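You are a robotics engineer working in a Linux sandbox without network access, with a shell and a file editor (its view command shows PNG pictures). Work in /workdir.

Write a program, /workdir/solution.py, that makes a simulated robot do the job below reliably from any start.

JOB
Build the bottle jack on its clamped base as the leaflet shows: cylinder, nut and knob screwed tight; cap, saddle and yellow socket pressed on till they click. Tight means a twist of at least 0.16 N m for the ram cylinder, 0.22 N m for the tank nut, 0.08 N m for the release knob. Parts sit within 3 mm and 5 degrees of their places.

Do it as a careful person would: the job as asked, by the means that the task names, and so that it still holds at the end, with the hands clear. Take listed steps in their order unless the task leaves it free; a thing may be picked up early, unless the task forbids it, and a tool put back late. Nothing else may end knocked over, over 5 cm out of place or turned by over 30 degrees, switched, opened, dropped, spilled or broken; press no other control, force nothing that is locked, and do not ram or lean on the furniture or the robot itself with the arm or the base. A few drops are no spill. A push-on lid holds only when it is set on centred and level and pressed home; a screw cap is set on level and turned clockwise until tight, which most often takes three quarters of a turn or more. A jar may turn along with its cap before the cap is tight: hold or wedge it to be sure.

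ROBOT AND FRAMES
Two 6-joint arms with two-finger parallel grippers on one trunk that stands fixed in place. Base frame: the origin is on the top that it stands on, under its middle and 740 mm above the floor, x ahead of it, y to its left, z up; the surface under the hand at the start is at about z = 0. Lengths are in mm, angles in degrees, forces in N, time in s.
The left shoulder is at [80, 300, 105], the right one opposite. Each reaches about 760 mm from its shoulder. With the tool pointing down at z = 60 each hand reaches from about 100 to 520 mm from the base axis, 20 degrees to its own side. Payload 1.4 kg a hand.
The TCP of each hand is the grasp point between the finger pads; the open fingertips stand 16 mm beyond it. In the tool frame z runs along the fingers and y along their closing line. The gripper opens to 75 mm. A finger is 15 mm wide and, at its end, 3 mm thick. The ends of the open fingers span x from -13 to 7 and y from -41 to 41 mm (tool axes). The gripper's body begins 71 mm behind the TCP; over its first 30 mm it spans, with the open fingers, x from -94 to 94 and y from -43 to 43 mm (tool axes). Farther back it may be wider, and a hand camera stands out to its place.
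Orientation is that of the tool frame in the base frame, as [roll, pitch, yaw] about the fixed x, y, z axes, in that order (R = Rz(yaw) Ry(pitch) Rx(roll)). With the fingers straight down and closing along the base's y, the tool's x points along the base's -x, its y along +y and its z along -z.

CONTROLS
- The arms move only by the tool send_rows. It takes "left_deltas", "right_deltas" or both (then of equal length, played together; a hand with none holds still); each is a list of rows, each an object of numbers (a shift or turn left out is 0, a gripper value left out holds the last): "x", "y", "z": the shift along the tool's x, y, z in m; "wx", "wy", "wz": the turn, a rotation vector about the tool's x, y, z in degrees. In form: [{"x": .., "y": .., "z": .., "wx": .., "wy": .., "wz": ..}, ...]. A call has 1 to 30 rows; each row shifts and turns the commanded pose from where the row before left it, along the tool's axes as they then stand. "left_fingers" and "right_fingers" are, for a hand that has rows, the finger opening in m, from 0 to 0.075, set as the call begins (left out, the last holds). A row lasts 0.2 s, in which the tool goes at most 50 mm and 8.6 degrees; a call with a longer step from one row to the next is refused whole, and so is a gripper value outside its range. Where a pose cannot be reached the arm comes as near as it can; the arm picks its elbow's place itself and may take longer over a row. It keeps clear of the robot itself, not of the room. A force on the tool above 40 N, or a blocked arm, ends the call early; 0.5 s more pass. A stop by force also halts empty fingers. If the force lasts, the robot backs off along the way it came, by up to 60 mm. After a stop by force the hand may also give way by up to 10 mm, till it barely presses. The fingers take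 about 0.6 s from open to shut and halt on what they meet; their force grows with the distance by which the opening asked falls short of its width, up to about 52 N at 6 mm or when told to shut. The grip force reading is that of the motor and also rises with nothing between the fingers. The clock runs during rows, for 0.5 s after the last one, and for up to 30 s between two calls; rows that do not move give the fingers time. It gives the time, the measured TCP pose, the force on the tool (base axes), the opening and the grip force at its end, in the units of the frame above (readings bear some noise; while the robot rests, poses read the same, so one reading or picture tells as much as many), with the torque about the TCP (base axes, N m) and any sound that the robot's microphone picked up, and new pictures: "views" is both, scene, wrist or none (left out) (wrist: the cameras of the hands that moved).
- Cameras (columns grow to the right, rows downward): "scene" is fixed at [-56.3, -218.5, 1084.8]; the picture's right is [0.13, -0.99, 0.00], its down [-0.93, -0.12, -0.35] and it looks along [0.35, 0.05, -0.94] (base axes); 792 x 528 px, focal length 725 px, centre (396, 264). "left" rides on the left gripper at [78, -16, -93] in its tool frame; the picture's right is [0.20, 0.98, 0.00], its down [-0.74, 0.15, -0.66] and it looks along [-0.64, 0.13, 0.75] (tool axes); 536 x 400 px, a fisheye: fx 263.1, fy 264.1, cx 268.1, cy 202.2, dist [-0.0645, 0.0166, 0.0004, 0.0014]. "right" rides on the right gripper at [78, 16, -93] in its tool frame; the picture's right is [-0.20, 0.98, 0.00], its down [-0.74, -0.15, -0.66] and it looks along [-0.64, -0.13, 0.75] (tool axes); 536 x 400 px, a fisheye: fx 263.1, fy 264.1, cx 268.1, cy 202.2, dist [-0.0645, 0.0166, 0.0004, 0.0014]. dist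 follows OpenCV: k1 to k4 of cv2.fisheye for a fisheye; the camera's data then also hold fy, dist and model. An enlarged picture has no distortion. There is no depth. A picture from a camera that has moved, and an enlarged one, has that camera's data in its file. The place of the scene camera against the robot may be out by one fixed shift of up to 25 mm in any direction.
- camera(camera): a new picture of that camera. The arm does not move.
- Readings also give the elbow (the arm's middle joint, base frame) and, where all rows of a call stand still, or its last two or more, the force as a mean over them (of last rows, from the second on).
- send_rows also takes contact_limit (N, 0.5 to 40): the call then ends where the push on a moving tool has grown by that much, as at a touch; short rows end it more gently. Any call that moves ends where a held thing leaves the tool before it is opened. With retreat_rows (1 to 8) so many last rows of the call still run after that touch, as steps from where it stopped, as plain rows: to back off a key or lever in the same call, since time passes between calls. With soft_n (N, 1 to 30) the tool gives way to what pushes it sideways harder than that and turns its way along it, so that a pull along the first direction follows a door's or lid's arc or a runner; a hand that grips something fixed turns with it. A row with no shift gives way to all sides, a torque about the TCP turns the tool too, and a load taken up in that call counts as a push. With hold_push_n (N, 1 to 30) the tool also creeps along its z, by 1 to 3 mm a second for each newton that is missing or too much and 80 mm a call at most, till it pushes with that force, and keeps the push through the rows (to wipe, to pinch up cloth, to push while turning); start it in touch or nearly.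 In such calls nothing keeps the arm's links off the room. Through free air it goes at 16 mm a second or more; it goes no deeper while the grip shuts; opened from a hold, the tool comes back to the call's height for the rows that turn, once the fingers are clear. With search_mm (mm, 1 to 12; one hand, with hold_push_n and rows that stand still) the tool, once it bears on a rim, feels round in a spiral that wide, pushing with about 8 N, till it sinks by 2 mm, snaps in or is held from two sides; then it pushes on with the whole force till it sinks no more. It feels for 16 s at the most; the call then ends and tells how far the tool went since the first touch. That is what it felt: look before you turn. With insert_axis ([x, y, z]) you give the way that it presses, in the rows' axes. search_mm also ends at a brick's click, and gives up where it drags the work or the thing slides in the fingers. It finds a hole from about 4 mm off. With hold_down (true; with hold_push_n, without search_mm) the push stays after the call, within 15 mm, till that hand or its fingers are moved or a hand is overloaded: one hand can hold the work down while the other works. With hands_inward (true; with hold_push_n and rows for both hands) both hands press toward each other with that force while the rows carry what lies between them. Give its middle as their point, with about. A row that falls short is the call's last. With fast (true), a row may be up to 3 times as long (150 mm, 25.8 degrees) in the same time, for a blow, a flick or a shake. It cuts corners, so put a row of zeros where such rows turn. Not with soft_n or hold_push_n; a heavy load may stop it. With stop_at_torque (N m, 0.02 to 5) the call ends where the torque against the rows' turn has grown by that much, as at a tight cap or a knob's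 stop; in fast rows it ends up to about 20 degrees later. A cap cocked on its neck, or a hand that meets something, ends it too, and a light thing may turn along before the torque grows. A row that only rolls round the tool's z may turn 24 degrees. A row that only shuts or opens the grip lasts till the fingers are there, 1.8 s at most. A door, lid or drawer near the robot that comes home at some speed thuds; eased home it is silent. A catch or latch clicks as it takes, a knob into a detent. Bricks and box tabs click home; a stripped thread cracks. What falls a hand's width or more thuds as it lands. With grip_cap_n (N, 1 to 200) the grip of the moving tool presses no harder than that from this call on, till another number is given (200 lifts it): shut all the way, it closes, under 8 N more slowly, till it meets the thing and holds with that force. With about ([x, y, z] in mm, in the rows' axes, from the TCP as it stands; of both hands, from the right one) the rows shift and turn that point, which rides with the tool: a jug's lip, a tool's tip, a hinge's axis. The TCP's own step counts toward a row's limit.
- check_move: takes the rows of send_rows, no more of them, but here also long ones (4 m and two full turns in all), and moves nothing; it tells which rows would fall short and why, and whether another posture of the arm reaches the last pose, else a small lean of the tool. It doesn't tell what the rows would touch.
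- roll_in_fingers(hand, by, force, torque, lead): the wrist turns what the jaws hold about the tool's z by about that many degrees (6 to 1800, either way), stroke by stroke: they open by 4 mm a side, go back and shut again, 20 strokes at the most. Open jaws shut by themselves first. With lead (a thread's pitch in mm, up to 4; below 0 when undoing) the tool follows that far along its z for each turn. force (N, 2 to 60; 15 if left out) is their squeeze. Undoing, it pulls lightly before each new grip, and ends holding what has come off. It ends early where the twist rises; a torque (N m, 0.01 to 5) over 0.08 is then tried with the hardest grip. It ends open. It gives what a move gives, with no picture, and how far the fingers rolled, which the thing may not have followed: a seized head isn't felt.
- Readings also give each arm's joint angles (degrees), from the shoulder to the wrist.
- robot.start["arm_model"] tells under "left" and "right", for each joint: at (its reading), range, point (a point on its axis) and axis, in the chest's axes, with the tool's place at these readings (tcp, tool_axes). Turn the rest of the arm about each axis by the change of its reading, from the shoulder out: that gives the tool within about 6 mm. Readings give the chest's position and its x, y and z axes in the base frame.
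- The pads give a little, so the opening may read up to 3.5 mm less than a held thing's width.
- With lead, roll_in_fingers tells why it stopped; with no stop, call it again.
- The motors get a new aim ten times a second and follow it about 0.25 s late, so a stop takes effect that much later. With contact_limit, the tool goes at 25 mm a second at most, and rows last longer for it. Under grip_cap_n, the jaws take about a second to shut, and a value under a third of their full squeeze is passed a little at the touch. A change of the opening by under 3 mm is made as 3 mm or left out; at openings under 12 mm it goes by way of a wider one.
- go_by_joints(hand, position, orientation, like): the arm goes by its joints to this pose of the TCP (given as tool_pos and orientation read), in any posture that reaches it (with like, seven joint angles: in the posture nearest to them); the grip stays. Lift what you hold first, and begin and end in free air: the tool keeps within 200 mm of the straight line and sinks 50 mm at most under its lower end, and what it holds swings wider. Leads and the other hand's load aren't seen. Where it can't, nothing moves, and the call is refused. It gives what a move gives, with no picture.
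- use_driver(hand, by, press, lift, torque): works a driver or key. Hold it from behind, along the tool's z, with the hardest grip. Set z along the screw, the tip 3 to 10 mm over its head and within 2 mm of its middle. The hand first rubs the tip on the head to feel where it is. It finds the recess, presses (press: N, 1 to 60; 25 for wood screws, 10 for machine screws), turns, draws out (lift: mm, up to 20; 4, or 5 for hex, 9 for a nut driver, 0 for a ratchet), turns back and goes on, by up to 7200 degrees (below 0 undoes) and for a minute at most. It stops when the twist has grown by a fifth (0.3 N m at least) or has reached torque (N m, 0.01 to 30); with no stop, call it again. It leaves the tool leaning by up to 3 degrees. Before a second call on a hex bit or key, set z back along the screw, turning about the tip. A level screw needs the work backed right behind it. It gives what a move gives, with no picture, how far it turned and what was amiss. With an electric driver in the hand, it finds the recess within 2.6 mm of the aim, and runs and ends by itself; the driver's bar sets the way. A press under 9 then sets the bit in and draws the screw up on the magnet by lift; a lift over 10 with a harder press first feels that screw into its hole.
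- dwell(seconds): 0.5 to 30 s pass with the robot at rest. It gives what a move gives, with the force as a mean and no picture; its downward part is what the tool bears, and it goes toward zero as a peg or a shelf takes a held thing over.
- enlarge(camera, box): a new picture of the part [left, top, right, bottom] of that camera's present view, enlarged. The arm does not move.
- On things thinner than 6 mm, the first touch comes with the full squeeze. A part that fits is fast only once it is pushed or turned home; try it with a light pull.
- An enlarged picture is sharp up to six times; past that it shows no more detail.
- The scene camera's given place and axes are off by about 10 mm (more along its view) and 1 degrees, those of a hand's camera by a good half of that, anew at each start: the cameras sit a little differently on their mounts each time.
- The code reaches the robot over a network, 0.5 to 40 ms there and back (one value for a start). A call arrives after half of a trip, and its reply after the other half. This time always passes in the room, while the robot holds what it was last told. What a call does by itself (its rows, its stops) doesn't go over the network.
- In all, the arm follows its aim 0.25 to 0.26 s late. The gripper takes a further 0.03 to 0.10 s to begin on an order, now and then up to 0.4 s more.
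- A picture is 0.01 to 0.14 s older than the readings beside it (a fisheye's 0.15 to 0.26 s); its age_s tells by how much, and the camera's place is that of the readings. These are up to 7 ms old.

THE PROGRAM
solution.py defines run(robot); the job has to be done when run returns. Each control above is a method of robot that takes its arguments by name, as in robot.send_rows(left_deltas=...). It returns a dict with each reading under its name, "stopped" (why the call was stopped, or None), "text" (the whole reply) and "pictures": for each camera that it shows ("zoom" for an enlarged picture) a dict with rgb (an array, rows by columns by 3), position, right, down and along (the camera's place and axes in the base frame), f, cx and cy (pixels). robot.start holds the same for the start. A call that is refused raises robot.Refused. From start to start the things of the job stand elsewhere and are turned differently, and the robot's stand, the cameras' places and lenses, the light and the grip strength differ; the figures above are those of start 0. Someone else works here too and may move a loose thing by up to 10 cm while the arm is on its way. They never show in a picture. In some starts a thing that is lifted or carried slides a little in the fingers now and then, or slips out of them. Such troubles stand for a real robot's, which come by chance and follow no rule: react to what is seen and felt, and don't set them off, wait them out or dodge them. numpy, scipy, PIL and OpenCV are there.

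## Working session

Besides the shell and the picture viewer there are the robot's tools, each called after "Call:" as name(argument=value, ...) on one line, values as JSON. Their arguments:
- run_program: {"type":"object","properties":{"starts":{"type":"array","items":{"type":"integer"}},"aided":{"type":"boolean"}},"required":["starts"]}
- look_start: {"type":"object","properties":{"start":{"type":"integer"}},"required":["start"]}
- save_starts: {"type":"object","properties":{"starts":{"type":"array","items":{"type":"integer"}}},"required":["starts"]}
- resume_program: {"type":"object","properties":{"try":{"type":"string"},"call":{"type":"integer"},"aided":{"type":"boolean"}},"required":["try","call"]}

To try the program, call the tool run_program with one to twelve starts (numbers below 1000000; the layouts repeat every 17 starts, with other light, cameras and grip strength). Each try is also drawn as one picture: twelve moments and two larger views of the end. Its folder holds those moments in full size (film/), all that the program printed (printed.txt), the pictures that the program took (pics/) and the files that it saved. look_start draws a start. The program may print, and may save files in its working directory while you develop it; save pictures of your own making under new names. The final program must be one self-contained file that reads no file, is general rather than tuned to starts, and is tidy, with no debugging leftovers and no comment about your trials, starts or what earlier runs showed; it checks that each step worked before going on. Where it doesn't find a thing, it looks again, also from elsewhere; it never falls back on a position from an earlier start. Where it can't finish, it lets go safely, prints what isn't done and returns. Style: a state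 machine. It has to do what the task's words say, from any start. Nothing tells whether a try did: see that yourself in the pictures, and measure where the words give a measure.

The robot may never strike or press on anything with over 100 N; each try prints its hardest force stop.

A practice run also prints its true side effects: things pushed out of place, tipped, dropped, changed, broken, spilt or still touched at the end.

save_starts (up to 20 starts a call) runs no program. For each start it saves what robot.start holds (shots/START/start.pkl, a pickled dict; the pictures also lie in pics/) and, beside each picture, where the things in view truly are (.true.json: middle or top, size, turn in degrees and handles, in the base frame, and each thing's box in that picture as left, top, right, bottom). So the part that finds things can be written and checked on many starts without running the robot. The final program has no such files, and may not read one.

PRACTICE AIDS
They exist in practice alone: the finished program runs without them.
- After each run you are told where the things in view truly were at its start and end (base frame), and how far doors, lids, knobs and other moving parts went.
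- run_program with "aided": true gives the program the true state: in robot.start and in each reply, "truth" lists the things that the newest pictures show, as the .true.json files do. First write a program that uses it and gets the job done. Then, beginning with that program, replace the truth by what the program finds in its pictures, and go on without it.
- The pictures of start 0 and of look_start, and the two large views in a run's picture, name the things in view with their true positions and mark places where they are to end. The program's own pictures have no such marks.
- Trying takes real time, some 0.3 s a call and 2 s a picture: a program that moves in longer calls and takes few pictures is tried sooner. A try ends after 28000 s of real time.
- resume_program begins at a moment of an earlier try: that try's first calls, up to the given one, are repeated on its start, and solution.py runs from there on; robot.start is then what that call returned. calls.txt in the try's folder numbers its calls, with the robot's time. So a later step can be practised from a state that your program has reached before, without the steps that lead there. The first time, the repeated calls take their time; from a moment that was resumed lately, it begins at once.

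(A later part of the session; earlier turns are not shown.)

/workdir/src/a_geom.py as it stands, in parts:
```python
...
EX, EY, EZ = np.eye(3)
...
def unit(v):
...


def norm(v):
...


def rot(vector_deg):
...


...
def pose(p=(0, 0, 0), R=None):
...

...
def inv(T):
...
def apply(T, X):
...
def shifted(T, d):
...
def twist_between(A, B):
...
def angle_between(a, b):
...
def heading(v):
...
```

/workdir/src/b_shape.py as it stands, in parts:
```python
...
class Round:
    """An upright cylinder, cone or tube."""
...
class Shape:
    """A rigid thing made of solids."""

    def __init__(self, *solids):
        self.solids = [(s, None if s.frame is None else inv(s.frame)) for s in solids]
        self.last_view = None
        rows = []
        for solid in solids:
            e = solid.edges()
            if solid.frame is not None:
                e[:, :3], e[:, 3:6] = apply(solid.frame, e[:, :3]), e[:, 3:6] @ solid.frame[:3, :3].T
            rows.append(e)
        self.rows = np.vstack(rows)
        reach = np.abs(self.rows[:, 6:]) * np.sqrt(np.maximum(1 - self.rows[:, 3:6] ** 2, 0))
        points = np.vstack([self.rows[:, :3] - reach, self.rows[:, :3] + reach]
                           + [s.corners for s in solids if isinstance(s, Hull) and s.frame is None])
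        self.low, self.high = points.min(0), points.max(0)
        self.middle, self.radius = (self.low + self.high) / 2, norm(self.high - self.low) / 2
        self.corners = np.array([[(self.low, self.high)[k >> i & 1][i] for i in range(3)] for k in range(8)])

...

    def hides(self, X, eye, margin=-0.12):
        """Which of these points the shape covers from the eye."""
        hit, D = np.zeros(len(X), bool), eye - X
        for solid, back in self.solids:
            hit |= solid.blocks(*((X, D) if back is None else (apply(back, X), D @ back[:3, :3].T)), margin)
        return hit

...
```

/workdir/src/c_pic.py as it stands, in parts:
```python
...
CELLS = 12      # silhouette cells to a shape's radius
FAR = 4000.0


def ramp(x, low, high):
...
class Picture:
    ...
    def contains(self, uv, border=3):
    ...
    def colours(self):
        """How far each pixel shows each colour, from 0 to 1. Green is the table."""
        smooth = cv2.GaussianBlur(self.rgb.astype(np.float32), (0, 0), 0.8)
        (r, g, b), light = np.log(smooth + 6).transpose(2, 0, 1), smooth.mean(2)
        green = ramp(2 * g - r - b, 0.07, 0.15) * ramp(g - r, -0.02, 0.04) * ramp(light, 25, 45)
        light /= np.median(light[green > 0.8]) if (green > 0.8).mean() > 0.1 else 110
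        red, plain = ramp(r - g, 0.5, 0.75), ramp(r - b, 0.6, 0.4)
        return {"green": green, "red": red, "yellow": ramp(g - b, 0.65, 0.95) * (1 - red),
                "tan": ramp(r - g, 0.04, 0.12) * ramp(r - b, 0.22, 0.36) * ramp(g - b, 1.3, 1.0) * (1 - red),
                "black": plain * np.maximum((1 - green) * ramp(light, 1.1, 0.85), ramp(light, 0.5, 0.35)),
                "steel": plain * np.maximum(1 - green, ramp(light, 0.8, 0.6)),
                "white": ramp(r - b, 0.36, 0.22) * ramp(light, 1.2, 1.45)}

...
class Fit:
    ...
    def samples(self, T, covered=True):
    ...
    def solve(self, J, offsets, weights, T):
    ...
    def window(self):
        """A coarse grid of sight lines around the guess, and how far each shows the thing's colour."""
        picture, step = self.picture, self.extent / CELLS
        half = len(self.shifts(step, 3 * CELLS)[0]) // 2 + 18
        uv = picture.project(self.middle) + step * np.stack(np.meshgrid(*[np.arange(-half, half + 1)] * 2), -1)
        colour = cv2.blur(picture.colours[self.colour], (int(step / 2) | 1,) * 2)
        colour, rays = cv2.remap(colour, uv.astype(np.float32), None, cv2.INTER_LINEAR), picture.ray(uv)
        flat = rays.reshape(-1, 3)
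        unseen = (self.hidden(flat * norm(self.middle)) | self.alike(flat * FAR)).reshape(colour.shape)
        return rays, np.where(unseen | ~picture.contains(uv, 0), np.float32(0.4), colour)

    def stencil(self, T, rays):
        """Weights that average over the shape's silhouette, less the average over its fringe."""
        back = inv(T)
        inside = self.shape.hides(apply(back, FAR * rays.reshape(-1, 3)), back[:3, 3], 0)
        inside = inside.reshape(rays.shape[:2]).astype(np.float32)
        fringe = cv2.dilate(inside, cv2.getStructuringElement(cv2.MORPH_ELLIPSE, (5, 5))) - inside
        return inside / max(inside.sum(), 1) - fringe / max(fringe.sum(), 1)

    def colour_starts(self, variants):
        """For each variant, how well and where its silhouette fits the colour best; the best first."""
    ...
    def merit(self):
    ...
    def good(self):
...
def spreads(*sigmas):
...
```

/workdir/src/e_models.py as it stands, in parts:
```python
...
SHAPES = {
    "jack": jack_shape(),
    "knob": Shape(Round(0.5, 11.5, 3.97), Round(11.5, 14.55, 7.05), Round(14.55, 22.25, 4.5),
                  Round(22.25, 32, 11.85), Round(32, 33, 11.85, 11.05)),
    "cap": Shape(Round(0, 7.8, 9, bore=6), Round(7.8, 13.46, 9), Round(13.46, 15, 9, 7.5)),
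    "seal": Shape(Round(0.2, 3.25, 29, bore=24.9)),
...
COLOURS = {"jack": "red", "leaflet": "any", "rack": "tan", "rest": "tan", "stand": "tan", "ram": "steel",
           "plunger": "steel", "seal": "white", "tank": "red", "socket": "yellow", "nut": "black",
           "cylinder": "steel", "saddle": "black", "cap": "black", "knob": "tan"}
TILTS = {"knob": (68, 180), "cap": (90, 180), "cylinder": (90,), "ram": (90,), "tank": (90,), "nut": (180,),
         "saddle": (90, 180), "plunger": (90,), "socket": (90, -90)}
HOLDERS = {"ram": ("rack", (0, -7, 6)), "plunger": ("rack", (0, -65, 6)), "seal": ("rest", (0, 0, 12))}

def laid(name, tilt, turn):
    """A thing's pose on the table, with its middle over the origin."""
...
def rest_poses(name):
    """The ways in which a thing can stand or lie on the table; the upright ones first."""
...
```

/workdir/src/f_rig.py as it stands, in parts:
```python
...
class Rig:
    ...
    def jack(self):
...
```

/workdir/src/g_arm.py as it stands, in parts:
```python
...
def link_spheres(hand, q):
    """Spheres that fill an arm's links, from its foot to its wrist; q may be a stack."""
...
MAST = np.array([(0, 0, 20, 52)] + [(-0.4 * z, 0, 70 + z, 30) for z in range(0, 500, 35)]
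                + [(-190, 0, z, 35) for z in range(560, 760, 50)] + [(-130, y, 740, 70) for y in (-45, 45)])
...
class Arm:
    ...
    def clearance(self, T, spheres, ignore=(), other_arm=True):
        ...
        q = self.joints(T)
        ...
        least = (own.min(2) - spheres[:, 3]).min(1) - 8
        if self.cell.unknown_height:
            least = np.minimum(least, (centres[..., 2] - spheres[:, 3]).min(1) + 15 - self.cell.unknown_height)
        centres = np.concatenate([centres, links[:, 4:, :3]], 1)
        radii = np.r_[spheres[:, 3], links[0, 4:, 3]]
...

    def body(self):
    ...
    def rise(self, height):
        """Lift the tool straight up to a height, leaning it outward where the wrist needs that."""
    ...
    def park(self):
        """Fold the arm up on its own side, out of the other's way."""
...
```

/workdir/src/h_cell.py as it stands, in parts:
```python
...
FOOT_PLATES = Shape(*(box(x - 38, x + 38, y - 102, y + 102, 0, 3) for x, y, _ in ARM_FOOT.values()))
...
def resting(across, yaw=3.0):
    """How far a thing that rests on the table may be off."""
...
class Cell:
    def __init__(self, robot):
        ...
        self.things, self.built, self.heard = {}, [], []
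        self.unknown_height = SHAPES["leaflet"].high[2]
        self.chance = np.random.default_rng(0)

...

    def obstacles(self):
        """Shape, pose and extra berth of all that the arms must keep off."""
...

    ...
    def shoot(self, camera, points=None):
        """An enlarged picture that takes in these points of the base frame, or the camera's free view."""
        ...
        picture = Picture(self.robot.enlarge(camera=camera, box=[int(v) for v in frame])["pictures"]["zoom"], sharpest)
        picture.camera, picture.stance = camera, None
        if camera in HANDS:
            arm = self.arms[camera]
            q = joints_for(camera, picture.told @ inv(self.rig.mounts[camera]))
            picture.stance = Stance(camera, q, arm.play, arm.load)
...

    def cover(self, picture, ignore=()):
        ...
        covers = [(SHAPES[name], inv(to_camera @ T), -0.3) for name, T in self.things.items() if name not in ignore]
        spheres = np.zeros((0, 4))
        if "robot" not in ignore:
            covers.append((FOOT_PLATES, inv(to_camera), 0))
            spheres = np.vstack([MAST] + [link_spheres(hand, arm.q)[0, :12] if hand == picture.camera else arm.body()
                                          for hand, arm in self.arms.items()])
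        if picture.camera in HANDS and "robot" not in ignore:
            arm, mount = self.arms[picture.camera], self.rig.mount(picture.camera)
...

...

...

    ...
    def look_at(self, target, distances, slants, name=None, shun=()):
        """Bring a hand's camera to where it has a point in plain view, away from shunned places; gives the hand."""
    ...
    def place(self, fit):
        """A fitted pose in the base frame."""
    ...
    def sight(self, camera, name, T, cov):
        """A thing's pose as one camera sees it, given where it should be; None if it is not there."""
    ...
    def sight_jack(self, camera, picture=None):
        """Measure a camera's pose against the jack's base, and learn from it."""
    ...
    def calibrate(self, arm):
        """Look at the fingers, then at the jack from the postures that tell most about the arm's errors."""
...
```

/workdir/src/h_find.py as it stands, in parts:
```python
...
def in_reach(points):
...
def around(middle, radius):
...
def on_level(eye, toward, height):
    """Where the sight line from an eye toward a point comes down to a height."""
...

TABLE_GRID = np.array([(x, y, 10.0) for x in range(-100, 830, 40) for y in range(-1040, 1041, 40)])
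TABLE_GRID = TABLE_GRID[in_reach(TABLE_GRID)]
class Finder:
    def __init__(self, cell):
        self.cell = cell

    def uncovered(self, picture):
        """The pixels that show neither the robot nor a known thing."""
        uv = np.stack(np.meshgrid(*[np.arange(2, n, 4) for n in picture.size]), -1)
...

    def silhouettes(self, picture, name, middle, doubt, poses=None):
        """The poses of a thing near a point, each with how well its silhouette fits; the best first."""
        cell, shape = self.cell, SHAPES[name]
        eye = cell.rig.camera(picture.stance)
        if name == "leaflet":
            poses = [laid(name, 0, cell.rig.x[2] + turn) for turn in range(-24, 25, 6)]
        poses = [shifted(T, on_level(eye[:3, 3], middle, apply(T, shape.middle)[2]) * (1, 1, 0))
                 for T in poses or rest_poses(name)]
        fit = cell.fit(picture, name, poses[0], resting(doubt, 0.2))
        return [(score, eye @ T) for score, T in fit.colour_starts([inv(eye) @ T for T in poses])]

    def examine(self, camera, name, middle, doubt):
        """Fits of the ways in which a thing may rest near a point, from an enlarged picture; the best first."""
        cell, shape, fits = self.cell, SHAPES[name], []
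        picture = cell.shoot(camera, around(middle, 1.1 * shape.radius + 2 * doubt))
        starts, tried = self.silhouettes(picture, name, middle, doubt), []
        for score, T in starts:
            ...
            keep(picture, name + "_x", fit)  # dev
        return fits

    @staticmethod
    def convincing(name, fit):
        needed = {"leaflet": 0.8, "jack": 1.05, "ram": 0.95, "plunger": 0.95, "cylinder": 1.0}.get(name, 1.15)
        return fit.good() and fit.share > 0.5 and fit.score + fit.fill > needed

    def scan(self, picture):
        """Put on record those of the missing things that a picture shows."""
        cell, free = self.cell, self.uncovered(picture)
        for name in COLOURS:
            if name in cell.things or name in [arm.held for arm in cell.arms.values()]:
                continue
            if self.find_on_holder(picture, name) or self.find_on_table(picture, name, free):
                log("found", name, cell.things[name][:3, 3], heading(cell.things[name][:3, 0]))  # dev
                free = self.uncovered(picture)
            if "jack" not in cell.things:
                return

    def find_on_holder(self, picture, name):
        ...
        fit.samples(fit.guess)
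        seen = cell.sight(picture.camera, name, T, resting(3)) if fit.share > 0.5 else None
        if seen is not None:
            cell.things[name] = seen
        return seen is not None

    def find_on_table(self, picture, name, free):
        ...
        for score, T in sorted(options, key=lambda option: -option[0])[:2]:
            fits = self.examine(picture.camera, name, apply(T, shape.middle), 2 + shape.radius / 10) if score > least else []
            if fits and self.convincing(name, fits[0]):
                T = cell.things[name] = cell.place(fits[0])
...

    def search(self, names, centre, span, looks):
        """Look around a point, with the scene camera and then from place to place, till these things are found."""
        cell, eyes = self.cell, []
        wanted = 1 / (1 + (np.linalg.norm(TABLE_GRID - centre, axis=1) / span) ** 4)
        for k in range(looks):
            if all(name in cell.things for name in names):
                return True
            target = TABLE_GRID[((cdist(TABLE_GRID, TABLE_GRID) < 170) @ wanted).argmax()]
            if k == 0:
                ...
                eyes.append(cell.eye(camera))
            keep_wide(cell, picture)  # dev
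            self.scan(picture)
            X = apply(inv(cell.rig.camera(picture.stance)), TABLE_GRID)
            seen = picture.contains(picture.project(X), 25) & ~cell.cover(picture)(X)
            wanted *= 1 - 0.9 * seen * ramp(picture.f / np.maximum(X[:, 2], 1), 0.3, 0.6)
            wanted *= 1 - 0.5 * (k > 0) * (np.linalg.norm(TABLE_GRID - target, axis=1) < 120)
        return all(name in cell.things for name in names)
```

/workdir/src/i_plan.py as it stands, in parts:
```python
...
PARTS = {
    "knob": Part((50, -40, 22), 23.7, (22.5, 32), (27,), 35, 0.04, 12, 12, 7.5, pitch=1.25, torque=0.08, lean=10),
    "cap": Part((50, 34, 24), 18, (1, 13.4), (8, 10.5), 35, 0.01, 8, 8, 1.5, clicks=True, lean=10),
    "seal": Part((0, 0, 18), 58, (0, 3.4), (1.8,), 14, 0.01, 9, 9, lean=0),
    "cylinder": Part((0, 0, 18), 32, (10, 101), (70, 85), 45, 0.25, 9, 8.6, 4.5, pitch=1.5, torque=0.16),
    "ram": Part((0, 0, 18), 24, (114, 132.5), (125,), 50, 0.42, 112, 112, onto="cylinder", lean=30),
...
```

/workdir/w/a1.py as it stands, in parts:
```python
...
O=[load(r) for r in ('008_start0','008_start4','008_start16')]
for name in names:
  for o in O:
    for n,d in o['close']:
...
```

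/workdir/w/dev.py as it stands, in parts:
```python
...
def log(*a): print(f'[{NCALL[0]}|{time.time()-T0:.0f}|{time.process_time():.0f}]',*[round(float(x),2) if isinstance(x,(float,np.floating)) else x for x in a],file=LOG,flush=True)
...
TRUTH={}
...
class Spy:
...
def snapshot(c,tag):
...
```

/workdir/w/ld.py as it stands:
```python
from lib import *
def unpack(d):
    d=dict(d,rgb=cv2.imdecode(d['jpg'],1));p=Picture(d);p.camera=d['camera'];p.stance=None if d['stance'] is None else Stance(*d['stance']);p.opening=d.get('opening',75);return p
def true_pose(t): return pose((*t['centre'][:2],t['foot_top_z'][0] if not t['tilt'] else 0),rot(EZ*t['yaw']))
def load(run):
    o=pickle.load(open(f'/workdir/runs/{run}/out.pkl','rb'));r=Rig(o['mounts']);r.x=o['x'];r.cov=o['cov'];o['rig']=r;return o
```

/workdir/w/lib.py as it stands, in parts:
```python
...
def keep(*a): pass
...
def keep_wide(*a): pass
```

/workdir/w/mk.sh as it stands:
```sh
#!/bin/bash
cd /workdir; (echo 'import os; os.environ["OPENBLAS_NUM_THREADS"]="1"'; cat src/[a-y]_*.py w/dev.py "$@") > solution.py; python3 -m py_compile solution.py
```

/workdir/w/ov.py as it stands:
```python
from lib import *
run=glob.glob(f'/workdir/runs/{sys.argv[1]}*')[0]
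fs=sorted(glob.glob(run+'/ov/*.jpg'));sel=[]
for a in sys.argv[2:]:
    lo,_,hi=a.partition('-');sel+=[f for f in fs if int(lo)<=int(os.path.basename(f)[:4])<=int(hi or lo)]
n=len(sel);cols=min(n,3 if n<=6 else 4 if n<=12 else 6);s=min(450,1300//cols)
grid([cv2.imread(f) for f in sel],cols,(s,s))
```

```bash
cd /workdir; sed -i 's/return {"green": green, "red": red,/return {"green": green, "any": 1 - green, "red": red,/' src/c_pic.py; cd w; export OPENBLAS_NUM_THREADS=1; (python3 a7.py 008_start0 > /tmp/o1 2>&1 &  python3 a7.py 008_start4 008_start16; wait; cat /tmp/o1)
```

```text
008_start4 [-10.85  -1.19] 4.864392580809416
  stand 12 bad []
  socket 15 bad []
  cap 16 bad [[16, -5, -9, 0, 90], [17, -2, -5, 0, 180]]
  ram 11 bad [[1, 177, -640, 0, 90], [10, -227, 113, 0, 0], [11, -197, 102, 0, 0]]
  saddle 5 bad [[18, -94, 756, 0, 90]]
  plunger 9 bad [[2, 129, -133, 0, 0]]
  nut 11 bad []
  knob 6 bad [[3, 17, -28, 0, 68], [4, 18, -30, 0, 68], [22, 21, 22, 0, 68], [23, 24, -1, 0, 68], [26, 20, -20, 0, 68]]
  rack 13 bad []
  tank 4 bad []
  cylinder 3 bad [[16, 0, 12, 0, 90]]
  rest 2 bad []
  seal 2 bad []
008_start16 [-20.68  -8.48] 5.691644503520085
  stand 16 bad []
  ram 8 bad [[0, -280, -113, 0, 0], [10, -223, -160, 0, 0], [20, -307, -177, 0, 90]]
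  plunger 14 bad [[0, -184, -223, 0, 0], [2, 14, 3, 0, 0], [5, 126, 121, 0, 90], [12, -172, -215, 0, 0]]
  socket 15 bad [[8, 1, -2, 177, 0], [15, 1, -1, 178, 0], [22, -6, 2, 177, 0], [24, -4, 1, 177, 0]]
  nut 11 bad []
  saddle 12 bad [[4, -30, 196, 0, 0]]
  knob 18 bad [[13, 16, 23, 0, 68], [20, 24, -19, 0, 68], [21, 13, -26, 0, 68], [22, 21, -20, 0, 68], [24, 24, -21, 0, 68], [25, 16, 21, 0, 68]]
  rack 14 bad []
  cap 13 bad []
  rest 11 bad []
  seal 11 bad []
  tank 2 bad []
  cylinder 5 bad []
  leaflet 2 bad []
008_start0 [-6.28  9.4 ] 6.217356017657688
  rack 10 bad []
  stand 16 bad [[3, 14, 19, 91, 0]]
  ram 8 bad [[25, 419, 256, 0, 90]]
  plunger 10 bad [[13, -6, -173, 0, 0]]
  tank 4 bad []
  socket 19 bad []
  saddle 15 bad []
  cap 18 bad []
  knob 16 bad [[0, 24, -9, 0, 68], [2, -10, -27, 0, 68], [9, 5, -26, 0, 68], [10, 18, -22, 0, 68], [12, -1, -29, 0, 68], [19, 7, -29, 0, 68]]
  leaflet 3 bad [[2, 8, 14, 1, 0], [14, 415, 1113, -8, 3]]
  rest 9 bad []
  seal 9 bad []
  nut 3 bad []
  cylinder 7 bad []
```

```bash
cd /workdir; python3 - <<'E'
s=open('src/b_shape.py').read()
s=s.replace('''    """A rigid thing made of solids."""

    def __init__(self, *solids):
''','''    """A rigid thing made of solids, of which the first `plain` do not have the thing's colour."""

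    def __init__(self, *solids, plain=0):
''').replace("        self.last_view = None\n","        self.plain, self.last_view = plain, None\n")
s=s.replace('''    def hides(self, X, eye, margin=-0.12):''','''    def hides(self, X, eye, margin=-0.12, first=0):''').replace('''        for solid, back in self.solids:
            hit |=''','''        for solid, back in self.solids[first:]:
            hit |=''')
open('src/b_shape.py','w').write(s)
s=open('src/e_models.py').read()
s=s.replace("Round(32, 33, 11.85, 11.05)),","Round(32, 33, 11.85, 11.05), plain=3),")
open('src/e_models.py','w').write(s)
s=open('src/c_pic.py').read()
s=s.replace("ramp(light, 1.1, 0.85)","ramp(light, 1.4, 1.15)")
a=s.index('        back = inv(T)\n        inside');b=s.index('        return inside / max')
s=s[:a]+'''        X, eye = apply(inv(T), FAR * rays.reshape(-1, 3)), inv(T)[:3, 3]
        inside = self.shape.hides(X, eye, 0, self.shape.plain).reshape(rays.shape[:2]).astype(np.float32)
        whole = self.shape.hides(X, eye, 0).reshape(inside.shape) if self.shape.plain else inside > 0
        fringe = cv2.dilate(inside, cv2.getStructuringElement(cv2.MORPH_ELLIPSE, (5, 5))) * ~whole
'''+s[b:]
open('src/c_pic.py','w').write(s)

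s=open('src/h_cell.py').read()
s=s.replace('''        picture.camera, picture.stance = camera, None
''','''        picture.camera, picture.stance = camera, None
        picture.robot = np.vstack([MAST] + [link_spheres(hand, arm.q)[0, :12] if hand == camera else arm.body()
                                            for hand, arm in self.arms.items()])
''')
s=s.replace('''        spheres = np.zeros((0, 4))
        if "robot" not in ignore:
            covers.append((FOOT_PLATES, inv(to_camera), 0))
            spheres = np.vstack([MAST] + [link_spheres(hand, arm.q)[0, :12] if hand == picture.camera else arm.body()
                                          for hand, arm in self.arms.items()])
''','''        spheres = picture.robot[:0] if "robot" in ignore else picture.robot
        if "robot" not in ignore:
            covers.append((FOOT_PLATES, inv(to_camera), 0))
''')
open('src/h_cell.py','w').write(s)

s=open('src/h_find.py').read()
s=s.replace('''    def silhouettes(self, picture, name, middle, doubt, poses=None):''','''    def silhouettes(self, picture, name, middle, doubt):''')
s=s.replace('''        eye = cell.rig.camera(picture.stance)
        if name == "leaflet":
            poses = [laid(name, 0, cell.rig.x[2] + turn) for turn in range(-24, 25, 6)]
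        poses = [shifted(T, on_level(eye[:3, 3], middle, apply(T, shape.middle)[2]) * (1, 1, 0))
                 for T in poses or rest_poses(name)]
''','''        eye, poses = cell.rig.camera(picture.stance), rest_poses(name)
        if name == "leaflet":
            poses = [laid(name, 0, cell.rig.x[2] + turn) for turn in range(-24, 25, 6)]
        poses = [shifted(T, on_level(eye[:3, 3], middle, apply(T, shape.middle)[2]) * (1, 1, 0)) for T in poses]
''')
s=s.replace('''    def examine(self, camera, name, middle, doubt):
        """Fits of the ways in which a thing may rest near a point, from an enlarged picture; the best first."""
        cell, shape, fits = self.cell, SHAPES[name], []
        picture = cell.shoot(camera, around(middle, 1.1 * shape.radius + 2 * doubt))
''','''    def examine(self, camera, name, middle, doubt):
        """An enlarged picture, and fits of the ways in which a thing may rest near a point; the best first."""
        cell, shape, fits = self.cell, SHAPES[name], []
        picture = cell.shoot(camera, around(middle, 1.1 * shape.radius + 2 * doubt))
''').replace("        return fits\n","        return picture, fits\n")
s=s.replace('''            fits = self.examine(picture.camera, name, apply(T, shape.middle), 2 + shape.radius / 10) if score > least else []
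            if fits and self.convincing(name, fits[0]):''','''            if score < least:
                break
            _, fits = self.examine(picture.camera, name, apply(T, shape.middle), 2 + shape.radius / 10)
            if fits and self.convincing(name, fits[0]) and in_reach(cell.place(fits[0])[:3, 3])[0]:''')
s=s.replace('''        self.cell = cell

    def uncovered''','''        self.cell = cell
        self.strayed = set()

    def uncovered''')
s=s.replace('''            if self.find_on_holder(picture, name) or self.find_on_table(picture, name, free):''','''            anywhere = name not in HOLDERS or name in self.strayed
            if self.find_on_holder(picture, name) or anywhere and self.find_on_table(picture, name, free):''')
s=s.replace('''            keep_wide(cell, picture)  # dev
''','''            keep_wide(cell, picture)  # dev
            if k >= looks // 2:
                self.strayed.update(set(HOLDERS) - set(cell.things))
''')
s=s.rstrip()+'''

    def recheck(self, picture):
        """Strike from the record the loose things that a picture shows to be gone; gives their places."""
        cell, gone = self.cell, {}
        for name in set(cell.things) - {"jack", "leaflet", *HOLDERS, *cell.built}:
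            fit = cell.fit(picture, name, cell.things[name], resting(5))
            fit.samples(fit.guess)
            if fit.share > 0.9 and fit.extent > 6 and fit.in_sight() > 0.9 and fit.colour_starts([fit.guess])[0][0] < 0.2:
                gone[name] = cell.things[name][:3, 3]
        for name, (holder, _) in HOLDERS.items():
            if holder in gone and name in cell.things and name not in cell.built:
                gone[name] = gone[holder]
        for name in gone:
            del cell.things[name]
        log("gone", gone)  # dev
        return gone

    def judge(self, name, T, pictures):
        """How well a pose explains several pictures, and that pose refined on them."""
        cell, merits = self.cell, []
        level = is_level(name, T)
        for picture in pictures * (1 if level else 2):
            fit = cell.fit(picture, name, T, resting(2.5, 5) if level else spreads(2, 2, 2, 4, 4, 4)).search(count=1)
            merits.append(fit.merit() if fit.share > 0.15 else 0.5)
            T = cell.place(fit) if fit.good() else T
        handicap = 0.0 if level and T[2, 2] > 0.99 else 0.05 if level else 0.1
        return np.mean(merits[-len(pictures):]) - handicap, T

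    def leaning_poses(self, name, pictures, middles):
        """Poses of any tilt that fit a thing's silhouettes, at the point where its sight lines meet."""
        cell, shape = self.cell, SHAPES[name]
        eyes = [cell.rig.camera(picture.stance) for picture in pictures]
        across = [np.eye(3) - np.outer(*[unit(middle - eye[:3, 3])] * 2) * 0.999 for eye, middle in zip(eyes, middles)]
        middle = np.linalg.solve(sum(across), sum(A @ m for A, m in zip(across, middles)))
        turns = [rot(EZ * turn) @ rot(EY * tilt) @ rot(EZ * roll) for tilt in range(0, 181, 18)
                 for turn in np.linspace(0, 360, 1 + int(19 * math.sin(math.radians(tilt))), endpoint=False)
                 for roll in {"socket": range(0, 360, 30), "nut": (0, 20, 40)}.get(name, (0,))]
        poses = [pose(middle - R @ shape.middle, R) for R in turns]
        scores = np.zeros(len(poses))
        for picture, eye in zip(pictures, eyes):
            fit = cell.fit(picture, name, poses[0], resting(1))
            scores += [fit.colour_starts([inv(eye) @ T])[0][0] for T in poses]
        return [poses[k] for k in np.argsort(-scores)[:6]]

    def locate(self, name):
        """Settle a thing's pose on close views from different sides; False if it is not there."""
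        cell, shape = self.cell, SHAPES[name]
        ranked, pictures, middles, eyes = [(0, cell.things[name])], [], [], []
        for k in range(4):
            middle = apply(ranked[0][1], shape.middle)
            camera = cell.look_at(middle, np.array([170, 230, 300, 400]) + shape.radius, (32, 45, 57), name, eyes)
            picture, fits = self.examine(camera, name, middle, 13)
            pictures.append(picture)
            eyes.append(cell.eye(camera))
            middles.append(apply(cell.place(fits[0]), shape.middle) if fits else middle)
            poses = [T for _, T in ranked[:5]] + [cell.place(fit) for fit in fits]
            ranked = sorted((self.judge(name, T, pictures) for T in poses), key=lambda r: -r[0])
            if k > 0 and ranked[0][0] < (0.75 if name in HOLDERS else 1.0):
                ranked += [self.judge(name, T, pictures) for T in self.leaning_poses(name, pictures[-2:], middles[-2:])]
                ranked.sort(key=lambda r: -r[0])
            ranked = [r for i, r in enumerate(ranked) if all(differ(name, r[1], T) for _, T in ranked[:i])]
            log("locate", name, camera, [(round(float(m), 2), T[:3, 3].round().tolist(), round(angle_between(T[:3, 2], EZ))) for m, T in ranked[:4]])  # dev
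            keep(picture, name + "_loc", cell.fit(picture, name, ranked[0][1], resting(1)))  # dev
            lead = ranked[0][0] - (ranked[1][0] if ranked[1:] else 0)
            if k > 0 and (ranked[0][0] < 0.35 or ranked[0][0] > 0.6 and lead > 0.045):
                break
        del cell.things[name]
        if ranked[0][0] > 0.55:
            cell.things[name] = ranked[0][1]
        return name in cell.things


'''
s=s.replace('''TABLE_GRID = np.array''','''def is_level(name, T):
    """Whether a thing stands or lies as it would on a flat top."""
    return min(abs(angle_between(T[:3, 2], EZ) - tilt) for tilt in (0, *TILTS.get(name, ()))) < 3


def differ(name, A, B):
    """Whether two poses of a thing can be told apart."""
    middle = SHAPES[name].middle
    turn = norm(twist_between(A, B)[3:]) if name == "socket" else angle_between(A[:3, 2], B[:3, 2])
    return norm(apply(A, middle) - apply(B, middle)) > 5 or 15 < turn < (165 if name in EITHER_WAY else 360)


TABLE_GRID = np.array''',1)
open('src/h_find.py','w').write(s)
s=open('src/e_models.py').read()
s=s.replace('HOLDERS = {','EITHER_WAY = ("seal", "tank", "plunger")\nHOLDERS = {')
open('src/e_models.py','w').write(s)
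s=open('src/c_pic.py').read()
s=s.replace('''        return rays, np.where(unseen | ~picture.contains(uv, 0), np.float32(0.4), colour)
''','''        return rays, np.where(unseen | ~picture.contains(uv, 0), UNSEEN, colour)

    def in_sight(self):
        """The share of the silhouette and its fringe whose colour can be judged."""
        return float((np.abs(self.stencil(self.T, self.window[0])) * (self.window[1] != UNSEEN)).sum() / 2)
''').replace("FAR = 4000.0\n","FAR = 4000.0\nUNSEEN = np.float32(0.4)\n")
open('src/c_pic.py','w').write(s)
E
cat > w/exp6.py <<'E'
def compare(c,names):
    P=np.array([(c.things[n][:2,3],TRUTH[n]['centre'][:2]) for n in c.things if n in TRUTH and n not in('leaflet','knob')])
    M=cv2.estimateAffinePartial2D(P[:,0],P[:,1],ransacReprojThreshold=8)[0];a=heading(M[:,0])
    for n in names:
        if n not in c.things: log('CMP',n,'MISSING');continue
        if n not in TRUTH: continue
        T=c.things[n];t=TRUTH[n];d=M@np.r_[apply(T,SHAPES[n].middle)[:2],1]-t['centre'][:2];per={'nut':60,'rest':180}.get(n,360)
        y=((heading(T[:3,0])+a-t['yaw']-30*(n=='nut')+per/2)%per-per/2)*(n in('rack','stand','socket','leaflet','nut','rest'));ti=angle_between(T[:3,2],EZ)-t['tilt']
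        log('CMP',n,d.round(),round(y),round(ti),'BAD' if norm(d)>10 or abs(y)>6 or abs(ti)>6 else '')
def run(robot):
    robot=Spy(robot);c=Cell(robot);F=Finder(c)
    try:
        for a in c.arms.values(): a.rise(300)
        for a in c.arms.values(): a.park()
        F.search(['jack'],np.array([380,0,0]),330,12)
        c.sight_jack('scene')
        F.search(['leaflet'],apply(c.rig.jack(),(150,150,0)),300,6);c.unknown_height=150
        for a in c.arms.values(): log('CAL',c.calibrate(a))
        F.search(list(COLOURS),c.rig.jack()[:3,3],380,14);c.unknown_height=0
        for a in c.arms.values(): a.park()
        robot.camera(camera='scene');compare(c,COLOURS);snapshot(c,'survey')
        for n in PARTS:
            if n in c.things: F.locate(n);compare(c,[n])
    except Exception:
        import traceback;log(traceback.format_exc())
E
w/mk.sh w/exp6.py; timeout 100 python3 w/fake.py 0; tail -20 /tmp/fk/log.txt | cut -c1-200
```

```text
[161|37|50] wide right
[162|38|52] examine right cylinder [51.98 93.52 17.71] [(0.59, 0.24, 0.1, 90), (0.31, 0.25, 0.42, 2), (0.2, -0.29, 0.74, 90)]
[163|38|52]    > r 21  0.0 [255.6  21.5 259.9] tilt [ 0.8 43.1] F [ 0.2 -0.4  0.4] L [-0.  0.  0.] Tz -0.06 w 25.0 0.1
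[164|38|52] wide right
[165|38|52]    > r 30  0.0 [436.   36.8 274.5] tilt [ 0.4 35.3] F [ 0.2 -0.4  0.4] L [-0.  0. -0.] Tz -0.06 w 25.0 0.1
[166|38|52]    > r 1  0.0 [436.   36.8 274.5] tilt [ 0.4 35.3] F [ 0.2 -0.4  0.4] L [-0.  0. -0.] Tz -0.06 w 25.0 0.1
[167|38|52] wide right
[168|39|53]    > r 3  0.0 [436.   36.8 274.5] tilt [ 0.4 35.3] F [ 0.2 -0.4  0.4] L [-0.  0. -0.] Tz -0.06 w 25.0 0.1
[169|39|53] wide right
[170|39|54]    > r 24  0.0 [ 496.7 -189.   323.9] tilt [31.3 22.6] F [ 0.2 -0.4  0.4] L [-0.  0.  0.] Tz -0.06 w 25.0 0.1
[171|39|54] Traceback (most recent call last):
  File "/workdir/solution.py", line 2089, in run
    robot.camera(camera='scene');compare(c,COLOURS);snapshot(c,'survey')
                                 ~~~~~~~^^^^^^^^^^^
  File "/workdir/solution.py", line 2071, in compare
    M=cv2.estimateAffinePartial2D(P[:,0],P[:,1],ransacReprojThreshold=8)[0];a=heading(M[:,0])
      ~~~~~~~~~~~~~~~~~~~~~~~~~~~^^^^^^^^^^^^^^^^^^^^^^^^^^^^^^^^^^^^^^^
cv2.error: OpenCV(4.12.0) /io/opencv/modules/calib3d/src/ptsetreg.cpp:1108: error: (-215:Assertion failed) count >= 0 && to.checkVector(2) == count in function 'estimateAffinePartial2D'
```

```bash
cd /workdir; python3 - <<'E'
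s=open('src/h_find.py').read()
s=s.replace('''    def scan(self, picture):
        """Put on record those of the missing things that a picture shows."""''','''    def scan(self, picture, names):
        """Put on record those of these things that a picture shows."""''')
s=s.replace('''        for name in COLOURS:
            if name in cell.things or name in [arm.held for arm in cell.arms.values()]:
                continue
''','''        for name in names:
''').replace('''            if "jack" not in cell.things:
                return
''','')
s=s.replace('''            if all(name in cell.things for name in names):
                return True
''','''            missing = [name for name in cell.missing() if name in names]
            if not missing:
                return True
''').replace("self.scan(picture)","self.scan(picture, missing)")
open('src/h_find.py','w').write(s)
s=open('src/h_cell.py').read()
s=s.replace('''        self.unknown_height = SHAPES["leaflet"].high[2]
''','''        self.absent = set()
''')
s=s.replace('''    def obstacles(self):''','''    def missing(self):
        """The things that are still to be looked for."""
        accounted = {*self.things, *self.absent, *(arm.held for arm in self.arms.values())}
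        return [name for name in COLOURS if name not in accounted]

    def obstacles(self):''')
open('src/h_cell.py','w').write(s)
s=open('src/g_arm.py').read()
s=s.replace('''        if self.cell.unknown_height:
            least = np.minimum(least, (centres[..., 2] - spheres[:, 3]).min(1) + 15 - self.cell.unknown_height)
''','''        unseen = [SHAPES[name].high[2] for name in self.cell.missing()]
        if unseen:
            least = np.minimum(least, (centres[..., 2] - spheres[:, 3]).min(1) + 10 - max(unseen))
''')
open('src/g_arm.py','w').write(s)
s=open('w/exp6.py').read()
s=s.replace("300,6);c.unknown_height=150","300,1)").replace("c.unknown_height=0","c.absent=set(c.missing())")
open('w/exp6.py','w').write(s)
E
w/mk.sh w/exp6.py
```

```text
(no output)
```

Call:
run_program(starts=[6,8], aided=true)

```text
start 6: the program ran to its end; ended at 198 s after 105 calls; force stops 0; side effects: none; picture: runs/022_start6/film.png
truly, at the start (base frame, mm): tank seal middle [278.0, -222.0, 14.0], turned -68.0 degrees; jack ram middle [283.0, 209.0, 77.0], turned -90.0 degrees; oil tank middle [481.0, 207.0, 50.0], turned 62.0 degrees; pump plunger middle [225.0, 209.0, 36.0], turned -90.0 degrees; overload valve cap middle [326.0, -237.0, 11.0], turned 71.0 degrees; release knob middle [272.0, -57.0, 17.0], turned 75.0 degrees; ram cylinder middle [310.0, 372.0, 56.0], turned 106.0 degrees; tank nut middle [535.0, 337.0, 12.0], turned 135.0 degrees; jack saddle middle [512.0, 99.0, 8.0], turned 45.0 degrees; handle socket middle [174.0, 4.0, 16.0], turned -172.0 degrees; tube rack middle [290.0, 209.0, 13.0], turned -90.0 degrees; seal rest middle [278.0, -222.0, 6.0], turned -68.0 degrees; valve stand middle [430.0, -150.0, 11.0], turned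 -90.0 degrees; leaflet middle [599.0, -186.0, 133.0], turned -95.0 degrees
truly, at the end (base frame, mm): tank seal middle [278.0, -222.0, 14.0], turned -68.0 degrees; jack ram middle [283.0, 209.0, 77.0], turned -90.0 degrees; oil tank middle [481.0, 207.0, 50.0], turned 62.0 degrees; pump plunger middle [225.0, 209.0, 36.0], turned -90.0 degrees; overload valve cap middle [326.0, -237.0, 11.0], turned 71.0 degrees; release knob middle [272.0, -57.0, 17.0], turned 75.0 degrees; ram cylinder middle [310.0, 372.0, 56.0], turned 106.0 degrees; tank nut middle [535.0, 337.0, 12.0], turned 135.0 degrees; jack saddle middle [512.0, 99.0, 8.0], turned 45.0 degrees; handle socket middle [174.0, 4.0, 16.0], turned -172.0 degrees; seal rest middle [278.0, -222.0, 6.0], turned -68.0 degrees; tube rack middle [290.0, 209.0, 13.0], turned -90.0 degrees

start 8: the program ran to its end; ended at 189 s after 94 calls; force stops 0; side effects: none; picture: runs/022_start8/film.png
truly, at the start (base frame, mm): tank seal middle [243.0, -230.0, 14.0], turned -126.0 degrees; jack ram middle [406.0, 132.0, 77.0], turned -94.0 degrees; oil tank middle [333.0, 353.0, 50.0], turned -5.0 degrees; pump plunger middle [348.0, 135.0, 36.0], turned -94.0 degrees; overload valve cap middle [421.0, -114.0, 8.0], turned -178.0 degrees; release knob middle [245.0, 41.0, 9.0], turned -109.0 degrees; ram cylinder middle [440.0, 304.0, 56.0], turned 49.0 degrees; tank nut middle [153.0, 125.0, 12.0], turned 98.0 degrees; jack saddle middle [166.0, -38.0, 8.0], turned -58.0 degrees; handle socket middle [145.0, -100.0, 16.0], turned 67.0 degrees; valve stand middle [380.0, -200.0, 11.0], turned -90.0 degrees; leaflet middle [575.0, -297.0, 133.0], turned -94.0 degrees; tube rack middle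 [413.0, 131.0, 13.0], turned -94.0 degrees; seal rest middle [243.0, -230.0, 6.0], turned -126.0 degrees
truly, at the end (base frame, mm): tank seal middle [243.0, -230.0, 14.0], turned -126.0 degrees; jack ram middle [406.0, 132.0, 77.0], turned -94.0 degrees; oil tank middle [333.0, 353.0, 50.0], turned -5.0 degrees; pump plunger middle [348.0, 135.0, 36.0], turned -94.0 degrees; overload valve cap middle [421.0, -114.0, 8.0], turned -178.0 degrees; release knob middle [245.0, 41.0, 9.0], turned -109.0 degrees; ram cylinder middle [440.0, 304.0, 56.0], turned 49.0 degrees; tank nut middle [153.0, 125.0, 12.0], turned 98.0 degrees; jack saddle middle [166.0, -38.0, 8.0], turned -58.0 degrees; handle socket middle [145.0, -100.0, 16.0], turned 67.0 degrees; seal rest middle [243.0, -230.0, 6.0], turned -126.0 degrees
```

```bash
cd /workdir; w/lg 022_start6 | grep -v '>' | cut -c1-180; tail -1 runs/022_start6/log.txt
```

```text
5 wide scene
6 examine scene jack [380.93 128.48 -15.27] [(0.2, 0.56, 0.95, 2), (0.21, 0.53, 1.0, 3), (0.21, 0.47, 1.0, 1), (0.2, 0.42, 0.9, 0)]
9 wide right
10 examine right jack [389.47 90.93 8.72] [(0.73, 0.78, 1.0, 2), (0.27, 0.75, 1.0, 2), (0.24, 0.58, 1.0, 1), (0.15, 0.58, 1.0, 2)]
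10 found jack [378.16 80.15 0.] -92.24
11 jack scene 0.69 1.0 [-28.29 -0.09 1.11 -0.58 -2.58 -0.09]
12 wide scene
14 examine scene leaflet [586.5 -184.02 2.71] [(0.85, 0.34, 0.7, 0), (0.19, 0.32, 0.83, 0)]
14 found leaflet [586.5 -184.02 2.71] -95.21
19 fingers left 24.9 0.83 [3.62 1. 3.91 -0.64 0.49 0.34]
20 jack left 0.8 1.0 [-2.9 -7.15 0.03 0.57 -1.33 0.69]
24 fingers left 75.1 0.87 [0.01 0.14 0.33 -0.17 0.14 0.06]
25 jack left 0.79 1.0 [-2.15 -3.06 -0.93 0.51 -0.56 -0.11]
27 jack left 0.53 1.0 [-0.2 0.77 -0.41 0.05 0.02 -0.07]
29 jack left 0.75 1.0 [-2.44 0.86 0.48 -0.08 -0.14 -0.18]
31 jack left 0.8 1.0 [0.28 0.47 0.1 -0.03 0.09 -0.04]
31 CAL True
35 fingers right 24.9 0.89 [-0.27 -2.32 1.47 -0.4 -0.1 -0.39]
36 jack right 0.75 1.0 [-2.23 -2.96 -0.67 0.03 0.03 -0.45]
39 fingers right 74.5 0.9 [0.01 0.18 -0.74 -0.21 0.06 -0.02]
40 jack right 0.79 1.0 [-9.93 2.52 6.16 -0.71 -1.21 -0.37]
43 jack right 0.7 0.96 [1.74 0.45 0.87 -0.18 0.22 0.16]
45 jack right 0.78 1.0 [-2.76 0.21 -1.38 -0.01 -0.36 0.15]
48 jack right 0.76 1.0 [1.49 0.2 -0.34 -0.05 0.09 0.22]
48 CAL True
49 wide scene
50 examine scene rack [283.99 209.42 -0.25] [(0.88, 0.65, 0.81, 0), (0.65, 0.55, 0.7, 0), (0.34, 0.54, 0.73, 0), (0.23, 0.52, 0.79, 0)]
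50 found rack [283.99 209.42 -0.25] -89.99
51 examine scene rest [429.09 -148.05 -0.08] [(0.28, 0.56, 1.0, 0), (0.23, 0.54, 1.0, 0), (0.22, 0.55, 1.0, 0), (0.2, 0.57, 1.0, 0)]
52 examine scene stand [424.1 -149.27 -0.34] [(0.83, 0.84, 0.95, 0), (0.35, 0.69, 0.93, 0), (0.27, 0.55, 0.97, 0), (0.16, 0.57, 1.0, 0)]
52 found stand [424.1 -149.27 -0.34] -90.09
53 examine scene ram [401.03 469.87 11.51] [(0.55, 0.59, 0.56, 90), (0.48, 0.59, 0.48, 90)]
53 found ram [401.03 469.87 11.51] -134.65
54 sight scene plunger 0.66 0.21 0.61 [-0.05 0.07 -0.04 0.05 -0. 0.]
54 found plunger [218.95 209.48 5.79] -89.99
55 examine scene tank [478.2 209.92 -1.96] [(0.94, 0.61, 0.43, 0), (0.39, 0.6, 0.92, 90), (0.38, 0.6, 0.92, 90), (0.18, 0.49, 0.88, 90)]
56 examine scene socket [170.16 5.77 -1.22] [(0.72, 0.91, 1.0, 0), (0.57, 0.67, 1.0, 0), (0.44, 0.66, 1.0, 90), (0.27, 0.54, 0.95, 0)]
56 found socket [170.16 5.77 -1.22] -172.35
57 examine scene nut [529.9 338.43 -0.79] [(0.76, 0.94, 1.0, 0), (0.76, 0.94, 1.0, 0), (0.66, 0.94, 1.0, 0), (0.33, 0.83, 1.0, 180)]
57 found nut [529.9 338.43 -0.79] 45.92
58 examine scene cylinder [139.48 -672.13 15.93] [(0.21, 0.42, 0.9, 90), (0.22, 0.39, 0.94, 90), (0.14, 0.34, 0.97, 90), (0.16, 0.14, 1.0, 90)]
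59 examine scene cylinder [343.37 150. 15.76] [(0.15, 0.32, 0.88, 90), (0.16, 0.29, 0.82, 90), (0.29, 0.05, 0.83, 90), (0.12, 0.25, 0.91, 90)]
60 examine scene saddle [505.89 98.97 0.] [(0.62, 0.83, 0.96, 0), (0.56, 0.82, 0.97, 180), (0.26, 0.68, 0.88, 90), (0.26, 0.68, 1.0, 90)]
60 found saddle [505.89 98.97 0.] 0.03
61 examine scene cap [260.41 -54.63 8.76] [(0.27, 0.64, 0.93, 90), (0.26, 0.64, 0.92, 90), (0.23, 0.58, 1.0, 0), (0.2, 0.64, 0.92, 90)]
62 examine scene knob [267.72 -55.68 -0.79] [(0.65, 0.9, 1.0, 0), (0.39, 0.76, 1.0, 68), (0.2, 0.76, 1.0, 68), (0.18, 0.74, 1.0, 68)]
62 found knob [267.72 -55.68 -0.79] 0.05
64 wide right
65 examine right cylinder [333.57 -29.54 0.05] [(0.21, 0.44, 0.66, 0), (0.25, -0.03, 0.6, 90), (0.13, 0.14, 0.8, 90), (0.29, -0.13, 0.68, 90)]
67 wide right
68 examine right cylinder [303.93 375.08 0.91] [(0.79, 0.88, 1.0, 1), (0.39, 0.65, 1.0, 90), (0.38, 0.65, 1.0, 90)]
68 found cylinder [303.93 375.08 0.91] 0.44
71 wide right
72 examine right tank [474.09 208.58 -2.36] [(0.89, 0.96, 1.0, 0)]
72 found tank [474.09 208.58 -2.36] 0.53
74 wide right
76 wide right
77 examine right rest [271.69 -220.83 -0.4] [(0.69, 0.81, 1.0, 0), (0.37, 0.6, 0.98, 0)]
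77 found rest [271.69 -220.83 -0.4] 111.65
78 sight right seal 0.89 0.5 1.0 [0.27 -0.15 0.39 0.02 -0.12 -0.03]
78 found seal [271.96 -221.01 11.99] 111.62
81 wide left
82 examine left cap [320.15 -240.83 15.71] [(0.27, 0.56, 0.95, 180), (0.26, 0.57, 0.98, 90), (0.26, 0.49, 1.0, 90), (0.23, 0.46, 1.0, 90)]
85 wide right
87 wide right
90 wide left
91 examine left cap [319.52 -232.23 9.85] [(0.5, 0.56, 0.99, 90), (0.4, 0.56, 0.99, 90), (0.3, 0.56, 0.98, 90), (0.23, 0.55, 0.99, 90)]
93 wide left
94 examine left cap [319.58 -232.1 9.8] [(0.5, 0.55, 0.99, 90), (0.38, 0.54, 0.99, 90), (0.3, 0.55, 0.98, 90), (0.26, 0.5, 0.99, 90)]
97 wide right
99 wide right
102 wide left
103 examine left cap [319.54 -231.7 10.07] [(0.49, 0.56, 0.99, 90), (0.27, 0.53, 0.95, 180), (0.33, 0.43, 1.0, 90), (0.21, 0.56, 0.98, 90)]
105 Traceback (most recent call last):
 File "solution.py", line 2092, in run
 robot.camera(camera='scene');compare(c,COLOURS);snapshot(c,'survey')
 ~~~~~~~^^^^^^^^^^^
 File "solution.py", line 2074, in compare
 M=cv2.estimateAffinePartial2D(P[:,0],P[:,1],ransacReprojThreshold=8)[0];a=heading(M[:,0])
 ~~~~~~~~~~~~~~~~~~~~~~~~~~~^^^^^^^^^^^^^^^^^^^^^^^^^^^^^^^^^^^^^^^
```

```bash
cd /workdir; python3 - <<'E'
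s=open('src/h_find.py').read()
s=s.replace('''        self.strayed = set()
''','''        self.empty_holders = collections.Counter()
        self.hints = {}
''')
s=s.replace("anywhere = name not in HOLDERS or name in self.strayed","anywhere = name not in HOLDERS or self.empty_holders[name] > 1")
s=s.replace('''        seen = cell.sight(picture.camera, name, T, resting(3)) if fit.share > 0.5 else None
        if seen is not None:
            cell.things[name] = seen
''','''        if fit.share < 0.5:
            return False
        seen = cell.sight(picture.camera, name, T, resting(3))
        if seen is None:
            self.empty_holders[name] += 1
        else:
            cell.things[name] = seen
''')
s=s.replace('''            if k >= looks // 2:
                self.strayed.update(set(HOLDERS) - set(cell.things))
''','''            self.empty_holders.update(missing * (k > 5))
''')
s=s.replace('''            if fits and self.convincing(name, fits[0]) and in_reach(cell.place(fits[0])[:3, 3])[0]:
                T = cell.things[name] = cell.place(fits[0])
''','''            if not fits or not in_reach(cell.place(fits[0])[:3, 3])[0]:
                continue
            T, worth = cell.place(fits[0]), fits[0].score + fits[0].fill
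            if not self.convincing(name, fits[0]):
                if worth > self.hints.get(name, [0.78])[0] and name in PARTS:
                    self.hints[name] = worth, T
            else:
                cell.things[name] = T
''')
s=s.replace('''        return fit.good() and fit.share > 0.5 and''','''        return fit.good() and fit.share > (0.8 if name in PARTS else 0.5) and''')
s=s.replace('''axis=1) < 120)
''','''axis=1) < 120)
            for name in [name for name in self.hints if name not in cell.things and k > 1]:
                cell.things[name] = self.hints.pop(name)[1]
                self.locate(name)
''')
s=s.replace("        cell, eyes = self.cell, []\n        wanted","        cell, eyes, self.hints = self.cell, [], {}\n        wanted")
open('src/h_find.py','w').write(s)
E
sed -i '1i import collections' src/a_geom.py; sed -i 's/(P\[:,0\],P\[:,1\],/(P[:,0].copy(),P[:,1].copy(),/' w/exp6.py; w/mk.sh w/exp6.py;  w/lg 022_start8 48 | grep -v '>' | grep -v found| cut -c1-180 | head -40
```

```text
48 examine scene tank [334.18 351.34 -1.23] [(0.96, 0.94, 1.0, 0), (0.32, 0.8, 1.0, 90), (0.32, 0.8, 1.0, 90)]
49 examine scene socket [146.26 -103.59 -0.39] [(0.73, 0.9, 0.88, 0), (0.68, 0.87, 0.93, 0)]
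50 examine scene nut [154.18 121.92 -0.21] [(0.77, 0.88, 1.0, 0), (0.77, 0.88, 1.0, 0), (0.78, 0.88, 1.0, 0), (0.42, 0.82, 1.0, 180)]
51 examine scene cylinder [441.11 301.24 0.52] [(0.76, 0.84, 1.0, 1), (0.29, 0.67, 1.0, 90), (0.26, 0.65, 1.0, 90)]
52 examine scene saddle [167.47 -41.38 -0.65] [(0.78, 0.97, 1.0, 0), (0.7, 0.97, 1.0, 180)]
53 examine scene knob [243.9 60.72 3.57] [(0.27, 0.73, 1.0, 68), (0.27, 0.74, 1.0, 180), (0.29, 0.71, 1.0, 68), (0.24, 0.69, 1.0, 68)]
54 examine scene knob [224.28 -262.37 3.38] [(0.21, 0.49, 1.0, 68), (0.2, 0.46, 1.0, 68), (0.18, 0.46, 1.0, 68), (0.15, 0.44, 1.0, 68)]
56 wide right
57 examine right rest [386.28 -196.7 0.06] [(0.23, 0.73, 1.0, 0), (0.29, 0.6, 1.0, 0), (0.15, 0.57, 1.0, 0), (0.15, 0.57, 1.0, 0)]
58 examine right stand [382.96 -203.1 -0.99] [(0.87, 0.9, 1.0, 0), (0.26, 0.84, 1.0, 0)]
59 examine right seal [245.7 -233.76 0.73] [(0.41, 0.56, 0.97, 0)]
60 examine right cap [423.88 -117.2 -0.31] [(0.82, 0.95, 1.0, 0), (0.58, 0.94, 1.0, 180), (0.32, 0.9, 1.0, 90), (0.27, 0.89, 1.0, 90)]
62 wide right
63 examine right knob [258.84 37.2 3.36] [(0.53, 0.87, 0.92, 68), (0.18, 0.62, 0.96, 68), (0.14, 0.68, 0.88, 68)]
65 wide right
67 wide right
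70 wide left
73 wide right
76 wide left
79 wide right
80 examine right seal [241.89 -228.88 9.08] [(0.81, 0.67, 1.0, 2)]
83 wide left
86 wide right
88 wide right
90 wide right
92 wide right
94 Traceback (most recent call last):
 File "solution.py", line 2092, in run
 robot.camera(camera='scene');compare(c,COLOURS);snapshot(c,'survey')
 ~~~~~~~^^^^^^^^^^^
 File "solution.py", line 2074, in compare
 M=cv2.estimateAffinePartial2D(P[:,0],P[:,1],ransacReprojThreshold=8)[0];a=heading(M[:,0])
 ~~~~~~~~~~~~~~~~~~~~~~~~~~~^^^^^^^^^^^^^^^^^^^^^^^^^^^^^^^^^^^^^^^
```

```bash
cd /workdir/w; python3 ov.py 022_start8 43 53 56 62 63 65 67 70 73 76 79 80
```

```text
(no output)
```

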